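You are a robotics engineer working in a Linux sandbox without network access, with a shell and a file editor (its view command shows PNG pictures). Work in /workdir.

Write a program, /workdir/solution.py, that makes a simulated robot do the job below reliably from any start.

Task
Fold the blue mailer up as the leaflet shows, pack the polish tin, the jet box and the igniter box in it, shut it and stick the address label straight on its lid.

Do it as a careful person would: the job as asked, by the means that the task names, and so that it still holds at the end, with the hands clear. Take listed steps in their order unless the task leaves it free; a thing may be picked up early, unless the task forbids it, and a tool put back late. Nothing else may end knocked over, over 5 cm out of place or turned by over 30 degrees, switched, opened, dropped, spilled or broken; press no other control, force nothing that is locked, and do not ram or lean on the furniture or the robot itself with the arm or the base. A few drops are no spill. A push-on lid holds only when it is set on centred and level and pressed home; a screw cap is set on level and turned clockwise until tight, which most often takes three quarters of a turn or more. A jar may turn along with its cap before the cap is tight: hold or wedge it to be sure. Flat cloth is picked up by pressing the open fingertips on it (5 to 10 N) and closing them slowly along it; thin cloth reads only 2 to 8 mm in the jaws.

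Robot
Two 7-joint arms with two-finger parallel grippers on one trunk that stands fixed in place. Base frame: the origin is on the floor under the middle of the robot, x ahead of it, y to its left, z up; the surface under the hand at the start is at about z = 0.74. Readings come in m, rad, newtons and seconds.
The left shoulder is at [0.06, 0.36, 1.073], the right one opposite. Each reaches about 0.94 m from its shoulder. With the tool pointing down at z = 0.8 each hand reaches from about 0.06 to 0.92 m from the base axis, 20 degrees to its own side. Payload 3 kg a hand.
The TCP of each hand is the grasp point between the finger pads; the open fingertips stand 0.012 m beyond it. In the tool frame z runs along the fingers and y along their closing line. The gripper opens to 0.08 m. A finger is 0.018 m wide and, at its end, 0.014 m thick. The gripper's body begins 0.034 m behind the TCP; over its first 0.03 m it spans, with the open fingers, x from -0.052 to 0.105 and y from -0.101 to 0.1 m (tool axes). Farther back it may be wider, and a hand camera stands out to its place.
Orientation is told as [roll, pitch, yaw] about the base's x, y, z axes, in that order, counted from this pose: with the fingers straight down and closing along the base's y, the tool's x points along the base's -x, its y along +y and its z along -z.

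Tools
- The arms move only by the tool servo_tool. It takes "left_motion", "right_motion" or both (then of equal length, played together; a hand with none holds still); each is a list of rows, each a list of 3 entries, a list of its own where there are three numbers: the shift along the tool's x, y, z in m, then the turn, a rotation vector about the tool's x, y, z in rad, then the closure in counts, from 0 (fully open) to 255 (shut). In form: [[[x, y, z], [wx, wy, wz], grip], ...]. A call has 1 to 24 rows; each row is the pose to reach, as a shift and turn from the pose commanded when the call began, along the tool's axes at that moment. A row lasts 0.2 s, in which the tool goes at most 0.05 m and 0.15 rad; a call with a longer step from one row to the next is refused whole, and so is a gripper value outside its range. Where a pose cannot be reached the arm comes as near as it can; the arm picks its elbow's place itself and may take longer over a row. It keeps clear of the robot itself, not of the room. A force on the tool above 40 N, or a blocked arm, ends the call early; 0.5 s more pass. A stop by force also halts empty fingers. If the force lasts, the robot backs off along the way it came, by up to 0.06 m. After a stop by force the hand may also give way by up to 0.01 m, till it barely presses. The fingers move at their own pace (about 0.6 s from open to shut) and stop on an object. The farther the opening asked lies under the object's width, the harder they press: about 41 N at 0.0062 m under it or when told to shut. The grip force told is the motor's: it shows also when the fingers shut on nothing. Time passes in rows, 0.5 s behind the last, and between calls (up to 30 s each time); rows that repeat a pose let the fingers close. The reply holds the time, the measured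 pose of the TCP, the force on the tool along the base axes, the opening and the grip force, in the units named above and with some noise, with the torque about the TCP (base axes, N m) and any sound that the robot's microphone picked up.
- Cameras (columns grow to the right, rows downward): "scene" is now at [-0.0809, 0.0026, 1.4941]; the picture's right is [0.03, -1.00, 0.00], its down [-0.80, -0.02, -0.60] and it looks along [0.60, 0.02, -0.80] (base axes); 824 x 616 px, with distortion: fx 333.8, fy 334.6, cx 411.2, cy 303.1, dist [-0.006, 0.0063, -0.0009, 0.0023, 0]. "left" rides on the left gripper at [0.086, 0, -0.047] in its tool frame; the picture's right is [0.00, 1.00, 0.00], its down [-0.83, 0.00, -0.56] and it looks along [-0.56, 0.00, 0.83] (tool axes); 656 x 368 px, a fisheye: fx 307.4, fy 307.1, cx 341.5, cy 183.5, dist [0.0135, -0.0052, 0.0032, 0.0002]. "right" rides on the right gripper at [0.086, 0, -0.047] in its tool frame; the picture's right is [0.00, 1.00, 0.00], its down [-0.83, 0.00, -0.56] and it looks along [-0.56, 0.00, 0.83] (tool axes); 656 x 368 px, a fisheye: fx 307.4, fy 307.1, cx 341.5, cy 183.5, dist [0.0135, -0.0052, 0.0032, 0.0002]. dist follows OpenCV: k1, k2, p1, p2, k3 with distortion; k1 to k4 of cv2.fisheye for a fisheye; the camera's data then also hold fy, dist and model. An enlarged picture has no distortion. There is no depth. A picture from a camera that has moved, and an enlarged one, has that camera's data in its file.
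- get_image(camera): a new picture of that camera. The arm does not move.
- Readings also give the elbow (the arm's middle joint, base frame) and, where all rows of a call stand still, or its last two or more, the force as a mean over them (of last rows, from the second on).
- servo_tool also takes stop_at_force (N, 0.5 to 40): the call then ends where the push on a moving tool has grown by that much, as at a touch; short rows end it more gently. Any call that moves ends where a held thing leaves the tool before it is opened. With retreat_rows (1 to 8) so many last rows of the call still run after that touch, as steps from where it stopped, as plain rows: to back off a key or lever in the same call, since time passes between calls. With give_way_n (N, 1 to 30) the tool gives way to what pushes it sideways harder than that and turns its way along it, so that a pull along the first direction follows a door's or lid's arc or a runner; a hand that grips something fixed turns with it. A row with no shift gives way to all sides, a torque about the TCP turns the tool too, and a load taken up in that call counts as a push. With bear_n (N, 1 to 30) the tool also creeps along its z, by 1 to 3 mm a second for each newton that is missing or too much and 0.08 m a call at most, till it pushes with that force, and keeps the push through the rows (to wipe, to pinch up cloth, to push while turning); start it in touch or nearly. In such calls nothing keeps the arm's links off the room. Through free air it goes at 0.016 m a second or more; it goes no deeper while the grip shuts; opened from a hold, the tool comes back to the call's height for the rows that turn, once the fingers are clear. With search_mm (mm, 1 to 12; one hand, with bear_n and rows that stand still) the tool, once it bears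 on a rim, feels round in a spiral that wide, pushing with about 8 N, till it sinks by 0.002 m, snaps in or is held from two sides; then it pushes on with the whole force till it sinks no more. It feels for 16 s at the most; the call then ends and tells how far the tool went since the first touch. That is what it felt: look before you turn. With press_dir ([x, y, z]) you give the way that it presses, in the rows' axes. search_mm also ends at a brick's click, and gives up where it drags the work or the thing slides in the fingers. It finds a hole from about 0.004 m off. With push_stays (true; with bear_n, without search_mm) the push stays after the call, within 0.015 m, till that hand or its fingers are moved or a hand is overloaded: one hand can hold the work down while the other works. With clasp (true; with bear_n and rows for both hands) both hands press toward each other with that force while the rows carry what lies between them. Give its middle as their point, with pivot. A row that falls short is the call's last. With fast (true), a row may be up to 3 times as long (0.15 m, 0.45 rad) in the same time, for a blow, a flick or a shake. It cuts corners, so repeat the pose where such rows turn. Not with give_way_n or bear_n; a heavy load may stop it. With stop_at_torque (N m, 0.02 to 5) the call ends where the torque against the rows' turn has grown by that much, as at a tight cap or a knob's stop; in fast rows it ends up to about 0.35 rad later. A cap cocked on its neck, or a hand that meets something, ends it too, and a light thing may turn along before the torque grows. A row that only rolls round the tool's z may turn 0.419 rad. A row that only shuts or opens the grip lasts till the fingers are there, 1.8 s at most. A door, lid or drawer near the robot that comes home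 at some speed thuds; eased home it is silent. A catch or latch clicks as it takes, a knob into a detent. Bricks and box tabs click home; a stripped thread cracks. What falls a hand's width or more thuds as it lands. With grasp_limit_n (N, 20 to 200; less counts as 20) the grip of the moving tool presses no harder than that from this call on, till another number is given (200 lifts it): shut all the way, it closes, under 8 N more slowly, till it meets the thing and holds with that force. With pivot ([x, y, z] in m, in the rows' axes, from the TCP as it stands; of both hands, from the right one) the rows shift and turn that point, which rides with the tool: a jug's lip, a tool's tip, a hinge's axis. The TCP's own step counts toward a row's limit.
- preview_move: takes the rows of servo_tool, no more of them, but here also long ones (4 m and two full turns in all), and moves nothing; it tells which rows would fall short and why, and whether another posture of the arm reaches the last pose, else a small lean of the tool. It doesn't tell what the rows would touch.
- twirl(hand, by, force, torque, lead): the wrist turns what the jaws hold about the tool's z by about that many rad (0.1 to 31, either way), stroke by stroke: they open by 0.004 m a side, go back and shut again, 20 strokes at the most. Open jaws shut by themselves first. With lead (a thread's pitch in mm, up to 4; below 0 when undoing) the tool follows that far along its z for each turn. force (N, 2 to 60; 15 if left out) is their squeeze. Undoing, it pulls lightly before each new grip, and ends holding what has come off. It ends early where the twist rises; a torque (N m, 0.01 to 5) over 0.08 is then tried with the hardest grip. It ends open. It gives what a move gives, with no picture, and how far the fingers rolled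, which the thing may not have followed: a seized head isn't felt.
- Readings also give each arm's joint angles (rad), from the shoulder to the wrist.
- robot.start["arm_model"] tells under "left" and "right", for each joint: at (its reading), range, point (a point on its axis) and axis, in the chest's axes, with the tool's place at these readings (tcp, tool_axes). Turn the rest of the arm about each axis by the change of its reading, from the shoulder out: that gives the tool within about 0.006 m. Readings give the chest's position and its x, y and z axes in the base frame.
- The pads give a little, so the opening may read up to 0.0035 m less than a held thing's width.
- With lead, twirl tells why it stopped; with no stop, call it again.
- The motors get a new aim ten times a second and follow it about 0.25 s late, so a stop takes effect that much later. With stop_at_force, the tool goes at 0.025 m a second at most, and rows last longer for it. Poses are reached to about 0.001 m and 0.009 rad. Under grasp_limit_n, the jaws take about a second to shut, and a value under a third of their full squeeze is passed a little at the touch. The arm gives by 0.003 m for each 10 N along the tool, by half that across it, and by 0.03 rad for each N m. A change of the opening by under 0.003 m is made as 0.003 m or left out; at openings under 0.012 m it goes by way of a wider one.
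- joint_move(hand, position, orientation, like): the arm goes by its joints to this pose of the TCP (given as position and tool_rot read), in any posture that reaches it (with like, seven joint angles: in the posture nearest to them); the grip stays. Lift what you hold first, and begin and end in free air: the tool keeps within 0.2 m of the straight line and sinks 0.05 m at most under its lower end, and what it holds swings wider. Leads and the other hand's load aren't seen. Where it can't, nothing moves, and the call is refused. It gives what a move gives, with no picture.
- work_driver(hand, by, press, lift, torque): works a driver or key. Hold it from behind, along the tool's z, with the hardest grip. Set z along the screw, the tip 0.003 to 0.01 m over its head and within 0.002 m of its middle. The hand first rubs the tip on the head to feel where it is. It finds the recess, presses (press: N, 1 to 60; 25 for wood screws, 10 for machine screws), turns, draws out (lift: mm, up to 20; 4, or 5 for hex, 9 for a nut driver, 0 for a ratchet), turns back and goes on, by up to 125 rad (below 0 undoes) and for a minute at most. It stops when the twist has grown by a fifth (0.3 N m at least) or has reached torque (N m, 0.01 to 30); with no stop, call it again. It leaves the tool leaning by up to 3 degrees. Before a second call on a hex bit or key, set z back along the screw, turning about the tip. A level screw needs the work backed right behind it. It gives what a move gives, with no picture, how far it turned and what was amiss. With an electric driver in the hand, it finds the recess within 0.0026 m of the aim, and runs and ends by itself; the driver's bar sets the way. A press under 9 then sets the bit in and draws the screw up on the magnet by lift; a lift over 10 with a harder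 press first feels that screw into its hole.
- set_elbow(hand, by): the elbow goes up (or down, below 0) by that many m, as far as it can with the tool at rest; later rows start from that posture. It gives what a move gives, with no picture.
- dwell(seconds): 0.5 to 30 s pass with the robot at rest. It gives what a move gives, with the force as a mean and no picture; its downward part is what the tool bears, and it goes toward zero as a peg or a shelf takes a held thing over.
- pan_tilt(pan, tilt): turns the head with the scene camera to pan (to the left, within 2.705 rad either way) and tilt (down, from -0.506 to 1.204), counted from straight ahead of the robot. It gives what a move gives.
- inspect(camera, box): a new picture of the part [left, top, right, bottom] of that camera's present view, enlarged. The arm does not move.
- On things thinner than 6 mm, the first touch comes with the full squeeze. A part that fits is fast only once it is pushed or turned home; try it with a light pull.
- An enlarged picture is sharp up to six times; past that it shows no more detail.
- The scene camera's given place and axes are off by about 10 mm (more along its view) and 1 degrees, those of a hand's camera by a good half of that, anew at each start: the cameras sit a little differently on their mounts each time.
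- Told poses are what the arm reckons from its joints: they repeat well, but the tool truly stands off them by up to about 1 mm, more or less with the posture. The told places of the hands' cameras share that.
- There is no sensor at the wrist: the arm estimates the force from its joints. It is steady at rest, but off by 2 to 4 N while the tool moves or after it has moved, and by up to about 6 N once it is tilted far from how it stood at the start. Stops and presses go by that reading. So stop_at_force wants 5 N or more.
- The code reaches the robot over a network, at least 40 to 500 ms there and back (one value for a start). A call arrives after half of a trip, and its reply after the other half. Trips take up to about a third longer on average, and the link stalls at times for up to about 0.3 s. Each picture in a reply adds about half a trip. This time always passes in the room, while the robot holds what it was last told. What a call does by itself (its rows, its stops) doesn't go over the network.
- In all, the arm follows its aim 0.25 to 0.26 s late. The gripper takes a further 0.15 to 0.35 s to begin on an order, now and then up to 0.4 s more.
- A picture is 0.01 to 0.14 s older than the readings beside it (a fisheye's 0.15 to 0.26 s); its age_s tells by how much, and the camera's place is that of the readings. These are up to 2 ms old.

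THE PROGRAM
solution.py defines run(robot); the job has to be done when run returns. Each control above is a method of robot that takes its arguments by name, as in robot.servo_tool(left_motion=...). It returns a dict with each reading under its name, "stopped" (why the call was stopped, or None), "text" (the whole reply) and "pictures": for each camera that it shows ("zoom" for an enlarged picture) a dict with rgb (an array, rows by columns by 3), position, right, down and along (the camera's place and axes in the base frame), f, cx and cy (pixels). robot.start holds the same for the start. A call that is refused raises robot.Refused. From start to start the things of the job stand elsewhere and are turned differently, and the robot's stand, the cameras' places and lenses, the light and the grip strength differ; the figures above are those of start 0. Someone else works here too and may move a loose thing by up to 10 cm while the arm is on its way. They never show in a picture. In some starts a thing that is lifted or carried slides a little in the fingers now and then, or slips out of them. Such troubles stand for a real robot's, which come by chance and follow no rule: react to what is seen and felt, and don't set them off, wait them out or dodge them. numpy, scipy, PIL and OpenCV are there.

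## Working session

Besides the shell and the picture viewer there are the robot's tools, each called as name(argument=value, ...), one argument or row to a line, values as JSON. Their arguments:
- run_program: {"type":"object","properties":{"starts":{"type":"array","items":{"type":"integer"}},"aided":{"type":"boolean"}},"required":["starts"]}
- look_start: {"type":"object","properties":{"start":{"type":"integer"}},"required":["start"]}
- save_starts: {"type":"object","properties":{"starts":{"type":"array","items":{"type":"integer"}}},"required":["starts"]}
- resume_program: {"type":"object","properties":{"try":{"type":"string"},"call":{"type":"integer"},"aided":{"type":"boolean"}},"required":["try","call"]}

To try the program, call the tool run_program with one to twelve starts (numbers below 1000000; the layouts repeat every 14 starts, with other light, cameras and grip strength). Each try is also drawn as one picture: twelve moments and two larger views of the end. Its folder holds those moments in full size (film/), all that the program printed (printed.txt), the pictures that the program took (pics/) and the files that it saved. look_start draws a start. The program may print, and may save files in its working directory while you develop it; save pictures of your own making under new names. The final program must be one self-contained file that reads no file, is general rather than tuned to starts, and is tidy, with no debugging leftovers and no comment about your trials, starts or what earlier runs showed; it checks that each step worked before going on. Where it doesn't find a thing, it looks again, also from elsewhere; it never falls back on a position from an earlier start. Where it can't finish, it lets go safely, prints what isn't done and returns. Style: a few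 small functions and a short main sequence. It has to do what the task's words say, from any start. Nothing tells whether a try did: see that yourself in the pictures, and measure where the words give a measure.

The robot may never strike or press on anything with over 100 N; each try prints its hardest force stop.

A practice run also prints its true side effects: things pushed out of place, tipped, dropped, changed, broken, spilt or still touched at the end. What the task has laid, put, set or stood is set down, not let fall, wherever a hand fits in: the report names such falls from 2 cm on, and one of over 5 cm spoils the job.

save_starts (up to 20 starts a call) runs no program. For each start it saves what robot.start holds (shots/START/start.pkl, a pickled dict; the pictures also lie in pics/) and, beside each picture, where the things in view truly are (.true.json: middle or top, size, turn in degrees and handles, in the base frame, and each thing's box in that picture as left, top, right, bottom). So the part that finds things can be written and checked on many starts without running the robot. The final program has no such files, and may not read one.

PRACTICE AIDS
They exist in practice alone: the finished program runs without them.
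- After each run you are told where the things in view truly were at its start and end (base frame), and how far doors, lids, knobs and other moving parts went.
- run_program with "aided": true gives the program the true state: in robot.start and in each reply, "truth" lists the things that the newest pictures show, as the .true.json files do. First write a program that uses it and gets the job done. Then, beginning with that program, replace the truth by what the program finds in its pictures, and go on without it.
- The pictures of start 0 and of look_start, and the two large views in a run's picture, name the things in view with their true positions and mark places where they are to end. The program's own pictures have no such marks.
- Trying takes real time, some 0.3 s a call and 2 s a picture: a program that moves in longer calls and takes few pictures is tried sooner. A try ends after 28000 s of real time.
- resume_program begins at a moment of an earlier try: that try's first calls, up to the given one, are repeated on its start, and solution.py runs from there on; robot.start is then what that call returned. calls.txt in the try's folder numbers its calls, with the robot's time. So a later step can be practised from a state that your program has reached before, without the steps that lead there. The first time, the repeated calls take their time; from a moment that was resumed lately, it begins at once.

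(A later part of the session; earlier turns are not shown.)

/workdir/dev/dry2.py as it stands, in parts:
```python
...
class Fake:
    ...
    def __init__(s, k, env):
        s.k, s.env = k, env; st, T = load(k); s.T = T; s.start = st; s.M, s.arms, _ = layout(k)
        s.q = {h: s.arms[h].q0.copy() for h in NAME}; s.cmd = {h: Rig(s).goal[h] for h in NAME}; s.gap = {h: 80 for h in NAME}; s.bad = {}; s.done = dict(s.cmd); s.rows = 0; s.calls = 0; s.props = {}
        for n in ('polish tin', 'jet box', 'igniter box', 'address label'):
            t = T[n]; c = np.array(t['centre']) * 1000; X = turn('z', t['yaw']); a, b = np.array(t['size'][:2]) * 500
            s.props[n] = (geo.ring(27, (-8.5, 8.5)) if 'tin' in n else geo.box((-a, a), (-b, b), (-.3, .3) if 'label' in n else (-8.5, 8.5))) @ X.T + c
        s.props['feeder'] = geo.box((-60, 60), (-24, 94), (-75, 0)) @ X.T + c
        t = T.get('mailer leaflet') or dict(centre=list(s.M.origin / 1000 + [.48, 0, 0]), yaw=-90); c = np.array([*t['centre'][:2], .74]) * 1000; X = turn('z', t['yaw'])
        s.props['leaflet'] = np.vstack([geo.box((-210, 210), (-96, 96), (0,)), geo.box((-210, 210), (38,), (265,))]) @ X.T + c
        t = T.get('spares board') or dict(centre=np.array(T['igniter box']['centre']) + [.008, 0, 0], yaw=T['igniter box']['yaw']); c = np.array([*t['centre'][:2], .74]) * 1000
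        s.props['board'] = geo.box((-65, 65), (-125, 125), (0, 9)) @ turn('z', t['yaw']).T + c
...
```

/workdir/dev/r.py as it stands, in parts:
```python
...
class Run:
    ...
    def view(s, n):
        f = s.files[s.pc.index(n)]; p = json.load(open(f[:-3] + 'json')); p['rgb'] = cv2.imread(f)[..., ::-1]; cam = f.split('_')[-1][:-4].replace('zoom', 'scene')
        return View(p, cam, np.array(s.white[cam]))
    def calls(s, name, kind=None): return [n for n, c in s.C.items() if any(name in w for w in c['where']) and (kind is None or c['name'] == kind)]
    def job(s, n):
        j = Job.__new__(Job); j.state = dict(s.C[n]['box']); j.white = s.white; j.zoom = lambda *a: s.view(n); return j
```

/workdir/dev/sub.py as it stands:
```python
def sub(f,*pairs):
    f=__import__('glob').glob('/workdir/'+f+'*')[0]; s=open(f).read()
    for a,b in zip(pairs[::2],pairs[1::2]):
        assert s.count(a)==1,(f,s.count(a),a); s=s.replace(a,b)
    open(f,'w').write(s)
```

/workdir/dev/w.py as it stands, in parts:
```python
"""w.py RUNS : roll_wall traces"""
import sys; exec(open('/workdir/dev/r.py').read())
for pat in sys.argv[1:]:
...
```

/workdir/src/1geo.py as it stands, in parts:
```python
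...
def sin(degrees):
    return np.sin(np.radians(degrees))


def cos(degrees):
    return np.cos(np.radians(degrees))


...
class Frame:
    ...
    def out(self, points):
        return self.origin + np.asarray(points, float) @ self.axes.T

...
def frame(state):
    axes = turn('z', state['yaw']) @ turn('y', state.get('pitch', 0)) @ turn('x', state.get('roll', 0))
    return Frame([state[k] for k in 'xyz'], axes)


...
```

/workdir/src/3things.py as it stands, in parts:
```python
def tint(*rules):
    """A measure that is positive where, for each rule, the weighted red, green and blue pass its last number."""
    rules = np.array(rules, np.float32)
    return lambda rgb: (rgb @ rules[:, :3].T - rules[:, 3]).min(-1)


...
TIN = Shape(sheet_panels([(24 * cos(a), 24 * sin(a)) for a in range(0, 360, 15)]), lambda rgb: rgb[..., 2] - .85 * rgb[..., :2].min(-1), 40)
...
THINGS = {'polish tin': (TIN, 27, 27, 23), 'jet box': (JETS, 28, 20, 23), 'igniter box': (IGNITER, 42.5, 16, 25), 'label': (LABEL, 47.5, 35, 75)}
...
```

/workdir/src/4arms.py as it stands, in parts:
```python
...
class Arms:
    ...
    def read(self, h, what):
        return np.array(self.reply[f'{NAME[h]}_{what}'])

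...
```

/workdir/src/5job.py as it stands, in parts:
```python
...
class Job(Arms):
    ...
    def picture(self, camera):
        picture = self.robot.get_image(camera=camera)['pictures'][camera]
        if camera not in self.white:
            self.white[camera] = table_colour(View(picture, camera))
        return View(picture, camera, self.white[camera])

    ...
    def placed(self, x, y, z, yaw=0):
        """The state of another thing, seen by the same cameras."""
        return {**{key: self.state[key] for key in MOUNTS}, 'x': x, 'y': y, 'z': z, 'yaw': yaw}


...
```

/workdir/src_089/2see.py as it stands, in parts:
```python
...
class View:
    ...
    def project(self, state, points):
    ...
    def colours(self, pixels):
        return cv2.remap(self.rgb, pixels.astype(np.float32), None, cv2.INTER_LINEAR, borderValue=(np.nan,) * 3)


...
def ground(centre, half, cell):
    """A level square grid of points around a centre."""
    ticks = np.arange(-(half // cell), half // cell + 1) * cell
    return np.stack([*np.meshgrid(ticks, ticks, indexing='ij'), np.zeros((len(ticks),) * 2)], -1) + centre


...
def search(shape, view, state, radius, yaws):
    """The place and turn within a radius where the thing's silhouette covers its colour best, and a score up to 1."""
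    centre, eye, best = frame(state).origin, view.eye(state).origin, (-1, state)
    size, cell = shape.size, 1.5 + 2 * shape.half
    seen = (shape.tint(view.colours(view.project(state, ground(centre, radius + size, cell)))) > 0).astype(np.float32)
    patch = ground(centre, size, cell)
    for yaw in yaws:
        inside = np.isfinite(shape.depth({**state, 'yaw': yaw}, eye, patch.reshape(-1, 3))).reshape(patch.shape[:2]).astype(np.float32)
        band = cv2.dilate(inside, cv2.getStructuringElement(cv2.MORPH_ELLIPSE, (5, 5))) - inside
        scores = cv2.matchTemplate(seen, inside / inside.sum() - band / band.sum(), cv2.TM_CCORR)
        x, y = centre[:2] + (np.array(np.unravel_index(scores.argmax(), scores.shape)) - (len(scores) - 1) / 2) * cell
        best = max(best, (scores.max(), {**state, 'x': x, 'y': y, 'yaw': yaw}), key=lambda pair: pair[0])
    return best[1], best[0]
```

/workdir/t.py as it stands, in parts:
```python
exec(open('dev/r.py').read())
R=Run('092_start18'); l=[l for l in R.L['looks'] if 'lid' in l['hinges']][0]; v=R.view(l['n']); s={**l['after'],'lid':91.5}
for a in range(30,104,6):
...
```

View /workdir/a.png

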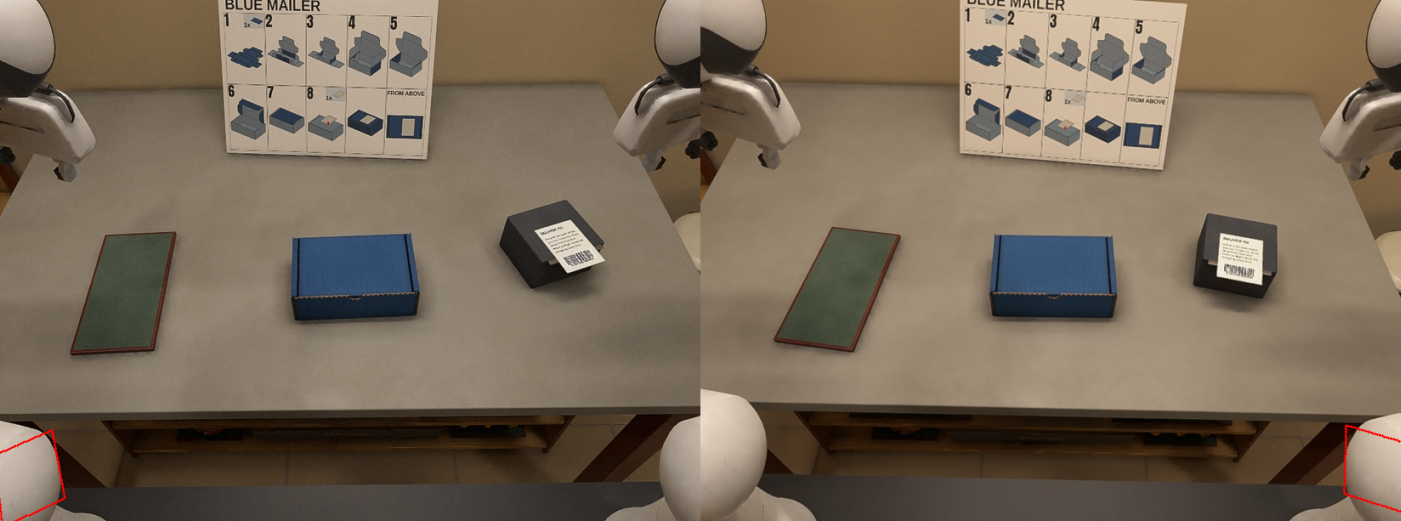

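```bash
cd /workdir; cat > /tmp/lf.py <<'E'
exec(open('/workdir/dev/r.py').read())
ims=[]
for r in ('089','092_start15','092_start18','092_start20','092_start22','098_start14','098_start16','098_start17','098_start19'):
    R=Run(r); n=R.calls('survey','inspect')[-1]; v=R.view(n); im=v.picture['rgb'][...,::-1].copy()
    t=[c['truth'].get('mailer leaflet') for c in R.C.values() if c.get('truth')]; t=[x for x in t if x]
    B=frame(R.C[n]['box']); c=B.out((480,0,70)) if not t else np.array([*t[0]['centre'][:2],.81])*1000
    p=v.project(R.C[n]['box'],c).astype(int); print(r,t[:1] and (t[0]['centre'],t[0]['yaw'],t[0]['size']),p)
    crop=cv2.getRectSubPix(im,(330,150),(float(p[0]),float(p[1])))
    crop=cv2.resize(crop,None,fx=1.55,fy=1.55,interpolation=cv2.INTER_CUBIC); cv2.putText(crop,r,(2,14),0,.5,(0,0,255)); ims.append(crop)
cv2.imwrite('/workdir/a.png',np.vstack([np.hstack(ims[i:i+3]) for i in (0,3,6)]))
E
python3 /tmp/lf.py; ls shots | tr '\n' ' '
```

```text
0 1 10 11 12 13 2 3 4 5 6 7 8 9 Traceback (most recent call last):
  File "/tmp/lf.py", line 4, in <module>
    R=Run(r); n=R.calls('survey','inspect')[-1]; v=R.view(n); im=v.picture['rgb'][...,::-1].copy()
                ~~~~~~~~~~~~~~~~~~~~~~~~~~~^^^^
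IndexError: list index out of range
```

View /workdir/a.png

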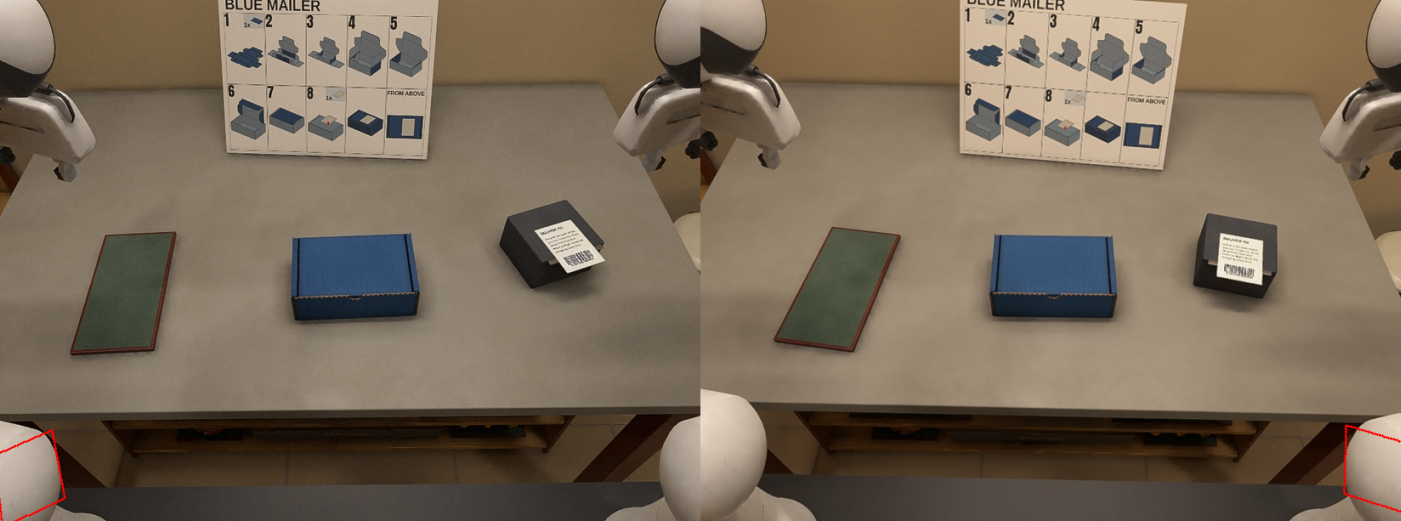

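```bash
cd /workdir; sed -i "s/('089',/('085',/" /tmp/lf.py; python3 /tmp/lf.py
```

```text
085 [] [ 473 -101]
092_start15 [] [381  86]
092_start18 [] [493  96]
092_start20 [] [412  93]
092_start22 [] [377  74]
098_start14 [] [395  79]
098_start16 [] [409  81]
098_start17 [] [405  85]
098_start19 [] [449  80]
```

View /workdir/a.png

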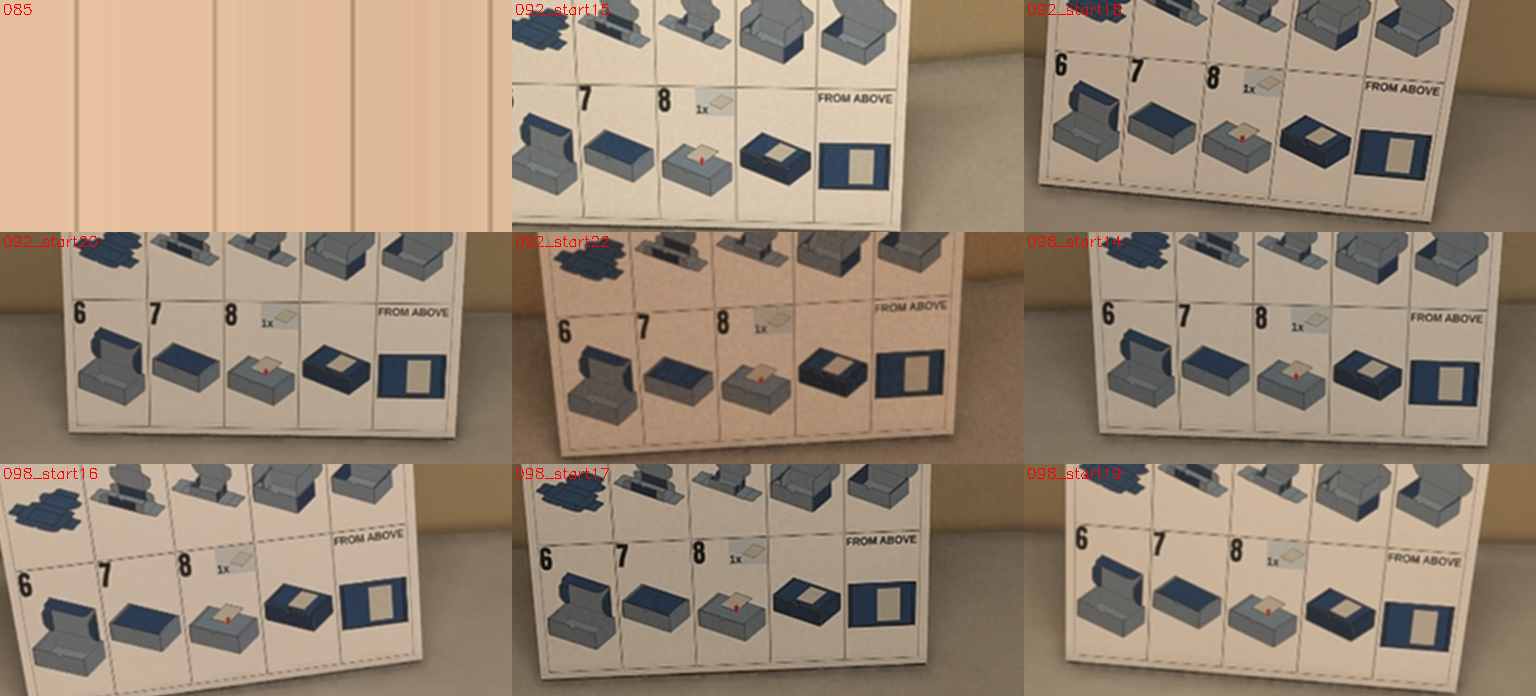

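```bash
cd /workdir; cat > /tmp/ws.py <<'E'
exec(open('/workdir/dev/r.py').read())
from multiprocessing import Pool
import copy
def one(a):
    r,n,name,thr=a; R=Run(r); v=R.view(n); j=R.job(n); shape,l,w,hh=THINGS[name]
    if thr: shape=copy.copy(shape); shape.tint=tint((1,0,0,thr))
    key='address label' if name=='label' else name
    t=[c['truth'][key] for m,c in sorted(R.C.items(),key=lambda x:abs(x[0]-n)) if c.get('truth') and key in c['truth']]
    if not t: return None
    c=np.array(t[0]['centre'])*1000; Y=range(-90,90,9) if l>w else [0]; z=j.state['z']+hh
    s1=search(shape,v,j.placed(c[0],c[1],z),25,Y)[1]
    v.rgb=v.rgb.copy(); p=v.project(j.state,(c[0],c[1],z)).astype(int); cv2.circle(v.rgb,tuple(p),45 if name=='label' else 25,(1,1,1),-1) if name!='label' else cv2.circle(v.rgb,tuple(p),45,(.2,.2,.2),-1)
    st,s2=search(shape,v,j.placed(880,0,z),620,Y)
    return '%.2f/%.2f'%(s1,s2)+('(%.0f,%.0f)'%(st['x'],st['y']) if s2>s1-.2 else '')
runs=('092_start15','092_start18','092_start20','092_start22','098_start14','098_start16','098_start17','098_start19','097')
V=[]
for r in runs:
    R=Run(r); ns=[n for n,c in R.C.items() if c['name']=='inspect' and c['options']['box'][2]-c['options']['box'][0]>380 and 'x' in c['box']]
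    V+=[(r,n) for n in sorted({ns[0],ns[-1]})]
print(V)
with Pool(2) as P:
    for name,thr in (('label',.8),('label',1.0),('label',1.1),('polish tin',0),('jet box',0),('igniter box',0)):
        print(name,thr,*P.map(one,[(r,n,name,thr) for r,n in V]))
E
time python3 /tmp/ws.py
```

```text
[('092_start15', 247), ('092_start15', 290), ('092_start18', 19), ('092_start18', 305), ('092_start20', 18), ('092_start20', 38), ('092_start22', 18), ('092_start22', 285), ('098_start14', 19), ('098_start14', 365), ('098_start16', 18), ('098_start16', 70), ('098_start17', 18), ('098_start17', 39), ('098_start19', 18), ('098_start19', 383), ('097', 375), ('097', 417)]
label 0.8 0.61/0.54(836,579) 0.61/0.57(847,586) 0.65/0.62(1258,96) 0.65/0.54(792,-15) 0.55/0.61(1327,58) 0.55/0.56(1334,58) 0.57/0.54(968,-546) 0.57/0.53(844,570) 0.58/0.57(768,-100) 0.56/0.55(768,-100) 0.56/0.55(1180,0) 0.54/0.57(1195,-2) 0.63/0.56(1194,27) 0.61/0.58(1200,27) 0.53/0.58(270,-152) 0.53/0.51(732,578) 0.63/0.60(817,-192) 0.63/0.61(817,-192)
label 1.0 0.75/0.63(364,300) 0.73/0.64(364,297) 0.74/0.61(1262,93) 0.75/0.59(868,-110) 0.65/0.62(1327,58) 0.66/0.61(913,-138) 0.62/0.52(715,-296) 0.62/0.52(715,-296) 0.70/0.57(766,-99) 0.67/0.58(768,-99) 0.66/0.62(319,-225) 0.64/0.59(1195,-3) 0.71/0.66(319,-214) 0.70/0.59(1194,22) 0.61/0.58(266,-158) 0.61/0.57(757,-158) 0.76/0.59(818,-192) 0.68/0.56(814,-190)
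label 1.1 0.79/0.59 0.78/0.59(817,-192) 0.76/0.61(1260,92) 0.75/0.58(864,-108) 0.70/0.62(1327,58) 0.70/0.61(1334,58) 0.62/0.54(850,-339) 0.63/0.54(850,-339) 0.72/0.56(906,-120) 0.71/0.56(769,-99) 0.70/0.55(1188,3) 0.70/0.59(1195,-2) 0.73/0.61(1202,200) 0.73/0.58(1195,22) 0.62/0.54(757,-158) 0.62/0.56(758,-158) 0.80/0.56 0.66/0.63(960,-226)
polish tin 0 0.67/0.53(259,462) 0.37/0.52(259,460) 0.70/0.38 0.40/0.43(868,-570) 0.59/0.41(1183,-564) 0.59/0.37 0.71/0.36 0.30/0.48(788,603) 0.72/0.39 -0.00/0.46(770,-610) 0.78/0.37 0.80/0.37 0.65/0.37 0.66/0.39 0.61/0.38 -0.00/0.45(786,-608) -0.00/0.47(772,588) -0.00/0.41(266,-466)
jet box 0 0.75/0.01 0.61/0.00 0.81/0.02 0.68/0.00 0.71/0.02 0.69/0.04 0.75/0.05 0.60/0.00 0.68/0.04 0.00/0.00(260,-620) 0.70/0.04 0.72/0.05 0.75/0.01 0.72/0.01 0.65/0.01 0.00/0.00(260,-620) 0.00/0.00(260,-620) 0.00/0.00(260,-620)
igniter box 0 0.57/0.13 0.53/0.12 0.72/0.13 0.39/0.02 0.58/0.16 0.58/0.16 0.54/0.16 0.52/0.13 0.64/0.17 0.00/0.01(554,324) 0.56/0.16 0.55/0.18 0.61/0.14 0.61/0.14 0.61/0.15 0.00/0.00(274,188) 0.00/0.00(274,387) 0.00/0.00(289,-248)
real	0m17.312s
user	0m31.113s
sys	0m2.149s
```

```bash
cd /workdir; python3 - <<'E'
exec(open('dev/sub.py').read())
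sub('src/2','inside / inside.sum() - band / band.sum()','inside / inside.sum() - 2 * band / band.sum()')
E
sed -i "s/s2>s1-.2 else/s2>s1-.15 else/" /tmp/ws.py; python3 /tmp/ws.py | tail -6
```

```text
label 0.8 0.34/0.34(534,238) 0.34/0.38(847,586) 0.33/0.45(1264,100) 0.32/0.34(452,-12) 0.35/0.43(1324,-135) 0.35/0.40(1333,-134) 0.33/0.34(390,214) 0.34/0.34(810,552) 0.36/0.35(452,356) 0.35/0.23(721,588) 0.34/0.42(1186,6) 0.33/0.35(480,255) 0.35/0.44(1200,33) 0.33/0.38(1189,-51) 0.33/0.35(439,334) 0.33/0.25(750,-621) 0.34/0.30(817,-192) 0.31/0.34(817,560)
label 1.0 0.54/0.36 0.50/0.39(832,567) 0.54/0.45(1262,96) 0.54/0.38 0.45/0.47(746,279) 0.41/0.41(428,339) 0.53/0.28 0.50/0.36(1292,33) 0.46/0.43(679,66) 0.46/0.44(280,286) 0.53/0.50(505,-226) 0.50/0.36(1195,-3) 0.48/0.49(319,-213) 0.45/0.44(1208,34) 0.44/0.42(457,-140) 0.46/0.37(830,531) 0.58/0.40 0.45/0.32(812,-202)
label 1.1 0.68/0.34 0.65/0.34 0.61/0.46(1264,96) 0.60/0.31 0.53/0.42(1327,58) 0.48/0.39(1336,-126) 0.54/0.31 0.56/0.37 0.53/0.29 0.54/0.35 0.55/0.43(1188,3) 0.55/0.37 0.56/0.45(1200,27) 0.54/0.45(1208,34) 0.49/0.29 0.52/0.30 0.72/0.35 0.51/0.51(818,-202)
polish tin 0 0.35/0.33(259,462) -0.25/0.35(784,614) 0.45/0.13 -0.17/0.14(271,-178) 0.24/0.15(307,-212) 0.24/0.14(313,-216) 0.42/0.04 -0.39/0.30(784,603) 0.46/0.03 -1.00/0.18(766,-610) 0.56/0.11 0.61/0.11 0.34/0.13 0.37/0.09 0.24/0.01 -1.00/0.17(784,-608) -1.00/0.23(769,590) -1.00/0.18(787,621)
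jet box 0 0.64/0.01 0.58/0.00 0.68/0.02 0.64/0.00 0.55/0.02 0.52/0.04 0.68/0.05 0.60/0.00 0.52/0.04 0.00/0.00(260,-620) 0.57/0.04 0.59/0.05 0.57/0.01 0.52/0.01 0.46/0.01 0.00/0.00(260,-620) 0.00/0.00(260,-620) 0.00/0.00(260,-620)
igniter box 0 0.57/0.13 0.53/0.12 0.72/0.13 0.37/0.02 0.55/0.16 0.55/0.16 0.52/0.16 0.51/0.13 0.63/0.17 0.00/0.01(594,324) 0.56/0.16 0.55/0.18 0.55/0.14 0.55/0.14 0.61/0.15 0.00/0.00(276,164) 0.00/0.00(276,380) 0.00/0.00(289,-248)
```

```bash
cd /workdir; python3 - <<'E'
exec(open('dev/sub.py').read())
sub('src/2','inside / inside.sum() - 2 * band / band.sum()','inside / inside.sum() - band / band.sum()')
E
python3 - <<'E'
s=open('/tmp/ws.py').read()
s=s.replace("import copy","""import copy, os
src=open('/workdir/src/2see.py').read(); src=src[src.index('def search'):]
C,K=int(os.environ['C']),int(os.environ['K'])
exec(src.replace("(5, 5)","(K, K)").replace("    patch = ground","    seen = cv2.morphologyEx(seen, cv2.MORPH_CLOSE, np.ones((C, C)))\\n    patch = ground"))""").replace("('label',.8),","('label',.9),").replace("s1-.15","s1-.2")
open('/tmp/ws2.py','w').write(s)
E
for p in "1 11" "7 9" "11 9"; do set -- $p; echo C=$1 K=$2; C=$1 K=$2 python3 /tmp/ws2.py | tail -6 | sed 's/([-0-9,]*)//g; s/0\././g' ; done
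```

```text
C=1 K=11
label .9 .86/.58 .86/.59 .86/.64 .87/.59 .78/.68 .78/.66 .80/.57 .81/.56 .80/.62 .79/.56 .72/.57 .72/.61 .85/.64 .85/.60 .81/.58 .80/.58 .87/.61 .84/.62
label 1.0 .87/.64 .86/.66 .86/.63 .87/.59 .84/.65 .85/.64 .78/.53 .78/.53 .85/.57 .84/.58 .82/.64 .82/.61 .84/.66 .85/.65 .80/.62 .80/.57 .87/.60 .82/.60
label 1.1 .86/.61 .85/.61 .85/.64 .85/.58 .83/.64 .84/.64 .75/.56 .76/.56 .83/.59 .83/.58 .81/.56 .81/.61 .83/.64 .84/.62 .78/.58 .79/.57 .86/.61 .78/.64
polish tin 0 .51/.56 .26/.55 .68/.42 .27/.47 .42/.42 .42/.41 .55/.41 .20/.50 .56/.42 -.00/.44 .57/.42 .58/.42 .50/.42 .51/.42 .48/.42 -.00/.42 -.00/.50 -.00/.51
jet box 0 .82/.01 .64/.00 .89/.02 .71/.00 .81/.02 .80/.04 .80/.05 .60/.00 .78/.04 .00/.00 .78/.04 .80/.05 .85/.01 .85/.01 .77/.01 .00/.00 .00/.00 .00/.00
igniter box 0 .57/.13 .53/.12 .72/.13 .40/.02 .60/.16 .60/.16 .55/.16 .53/.13 .65/.17 .00/.01 .56/.16 .55/.18 .65/.14 .64/.14 .62/.15 .00/.00 .00/.00 .00/.00
C=7 K=9
label .9 .80/.57 .80/.57 .82/.63 .83/.59 .73/.65 .72/.65 .81/.56 .81/.55 .77/.62 .75/.55 .70/.56 .69/.60 .82/.63 .81/.59 .78/.57 .77/.57 .82/.61 .82/.61
label 1.0 .90/.61 .89/.64 .85/.63 .86/.60 .84/.63 .84/.62 .82/.53 .84/.57 .87/.60 .85/.62 .86/.66 .83/.61 .85/.68 .84/.60 .82/.59 .82/.57 .91/.64 .85/.59
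label 1.1 .94/.59 .93/.59 .91/.63 .91/.59 .89/.63 .88/.63 .81/.52 .82/.62 .88/.57 .89/.57 .88/.55 .88/.60 .91/.63 .89/.59 .85/.56 .84/.56 .95/.58 .85/.59
polish tin 0 .25/.55 -.00/.54 .21/.41 -.00/.45 .23/.40 .24/.40 .23/.41 -.00/.45 .23/.41 -.00/.43 .24/.41 .24/.41 .25/.41 .26/.41 .25/.41 -.00/.41 -.00/.46 -.00/.47
jet box 0 .92/.01 .74/.00 .93/.02 .80/.00 .90/.02 .90/.04 .92/.05 .73/.00 .88/.04 .00/.00 .90/.04 .91/.05 .90/.01 .88/.01 .90/.01 .00/.00 .00/.00 .00/.00
igniter box 0 .72/.13 .72/.13 .88/.14 .60/.02 .77/.18 .74/.18 .75/.19 .70/.15 .84/.18 .00/.01 .80/.19 .80/.20 .89/.15 .89/.15 .75/.16 .00/.00 .00/.00 .00/.00
C=11 K=9
label .9 .77/.58 .76/.57 .78/.64 .78/.60 .71/.65 .70/.65 .81/.56 .81/.57 .75/.62 .73/.54 .64/.56 .63/.59 .77/.62 .77/.60 .77/.57 .76/.57 .78/.59 .82/.59
label 1.0 .90/.61 .89/.63 .82/.63 .81/.56 .84/.62 .84/.60 .84/.52 .84/.53 .87/.62 .85/.58 .86/.67 .78/.59 .82/.70 .81/.60 .82/.59 .82/.53 .91/.65 .85/.56
label 1.1 .94/.56 .93/.56 .88/.63 .88/.55 .89/.62 .88/.62 .87/.50 .87/.54 .90/.54 .89/.63 .90/.55 .90/.61 .91/.63 .88/.59 .85/.53 .84/.55 .95/.57 .86/.57
polish tin 0 -.00/.55 -.00/.54 -.00/.41 -.00/.45 -.00/.40 -.00/.40 -.00/.42 -.00/.44 -.00/.41 -.00/.42 -.00/.41 -.00/.41 .11/.41 .13/.40 -.00/.41 -.00/.41 -.00/.46 -.00/.47
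jet box 0 .92/.01 .74/.00 .93/.02 .80/.00 .90/.02 .90/.04 .92/.05 .73/.00 .88/.04 .00/.00 .90/.05 .91/.06 .90/.01 .88/.01 .90/.01 .00/.00 .00/.00 .00/.00
igniter box 0 .90/.13 .90/.14 .88/.14 .71/.02 .90/.18 .90/.18 .91/.19 .90/.15 .93/.18 .00/.02 .87/.18 .87/.20 .86/.16 .86/.16 .92/.16 .00/.00 .00/.00 .00/.00
```

```bash
cd /workdir; cat > /tmp/tin.py <<'E'
exec(open('/workdir/dev/r.py').read())
ims=[]
for r in ('092_start15','092_start18','092_start22','098_start14','098_start19'):
    R=Run(r); ns=[n for n in R.calls('pick') if R.C[n]['name']!='servo_tool']; n0=ns[0]; nw=[n for n in ns if R.C[n]['name']=='get_image'][0]; row=[]
    for n in (n0,n0+1,nw):
        v=R.view(n); j=R.job(n); t=R.C[n]['truth'].get('polish tin'); c=np.array(t['centre'])*1000+(0,0,8.5)
        st,sc=search(TIN,v,j.placed(*c),20,[0]); F=frame(st)
        col=lambda rs: np.median(v.colours(v.project(st,F.out([[(q*cos(a),q*sin(a),0) for a in range(0,360,10)] for q in rs]))).reshape(-1,3),0)
        print(r[-7:],n,'%.2f'%sc,*[col(q).round(2) for q in ((4,8,12),(17,20),(25,26))], 'z%.0f'%c[2])
        g=F.out(ground((0,0,0),45,.5)); row.append((np.nan_to_num(v.colours(v.project(st,g)))[::-1,::-1,::-1]*160).clip(0,255).astype(np.uint8))
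    ims.append(np.vstack(row))
cv2.imwrite('/workdir/a.png',np.hstack(ims))
E
python3 /tmp/tin.py
```

```text
start15 247 0.66 [0.47 0.51 0.57] [0.24 0.29 0.45] [0.65 0.54 0.36] z766
start15 248 0.89 [0.29 0.32 0.46] [0.23 0.29 0.45] [0.72 0.53 0.18] z766
start15 252 0.94 [0.43 0.44 0.49] [0.32 0.35 0.46] [0.88 0.72 0.39] z766
start18 223 0.66 [0.46 0.5  0.58] [0.25 0.31 0.49] [0.68 0.59 0.41] z756
start18 224 0.84 [0.27 0.32 0.49] [0.24 0.32 0.51] [0.78 0.6  0.22] z756
start18 228 0.90 [0.48 0.5  0.6 ] [0.38 0.43 0.58] [1.16 0.96 0.53] z756
start22 243 0.69 [0.58 0.61 0.63] [0.27 0.31 0.44] [0.65 0.55 0.42] z766
start22 244 0.87 [0.37 0.37 0.49] [0.25 0.3  0.47] [0.77 0.57 0.21] z766
start22 248 0.89 [0.34 0.34 0.36] [0.26 0.28 0.34] [0.75 0.59 0.26] z766
start14 229 0.76 [0.48 0.51 0.57] [0.22 0.28 0.45] [0.57 0.5  0.33] z766
start14 230 0.86 [0.26 0.3  0.46] [0.21 0.29 0.47] [0.67 0.51 0.17] z766
start14 234 0.78 [0.66 0.68 0.75] [0.44 0.47 0.59] [1.04 0.87 0.45] z766
start19 219 0.59 [0.57 0.6  0.67] [0.28 0.32 0.47] [0.62 0.57 0.43] z766
start19 220 0.85 [0.32 0.35 0.51] [0.25 0.32 0.5 ] [0.76 0.58 0.25] z766
start19 224 0.91 [0.37 0.37 0.39] [0.27 0.3  0.39] [0.74 0.59 0.3 ] z766
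```

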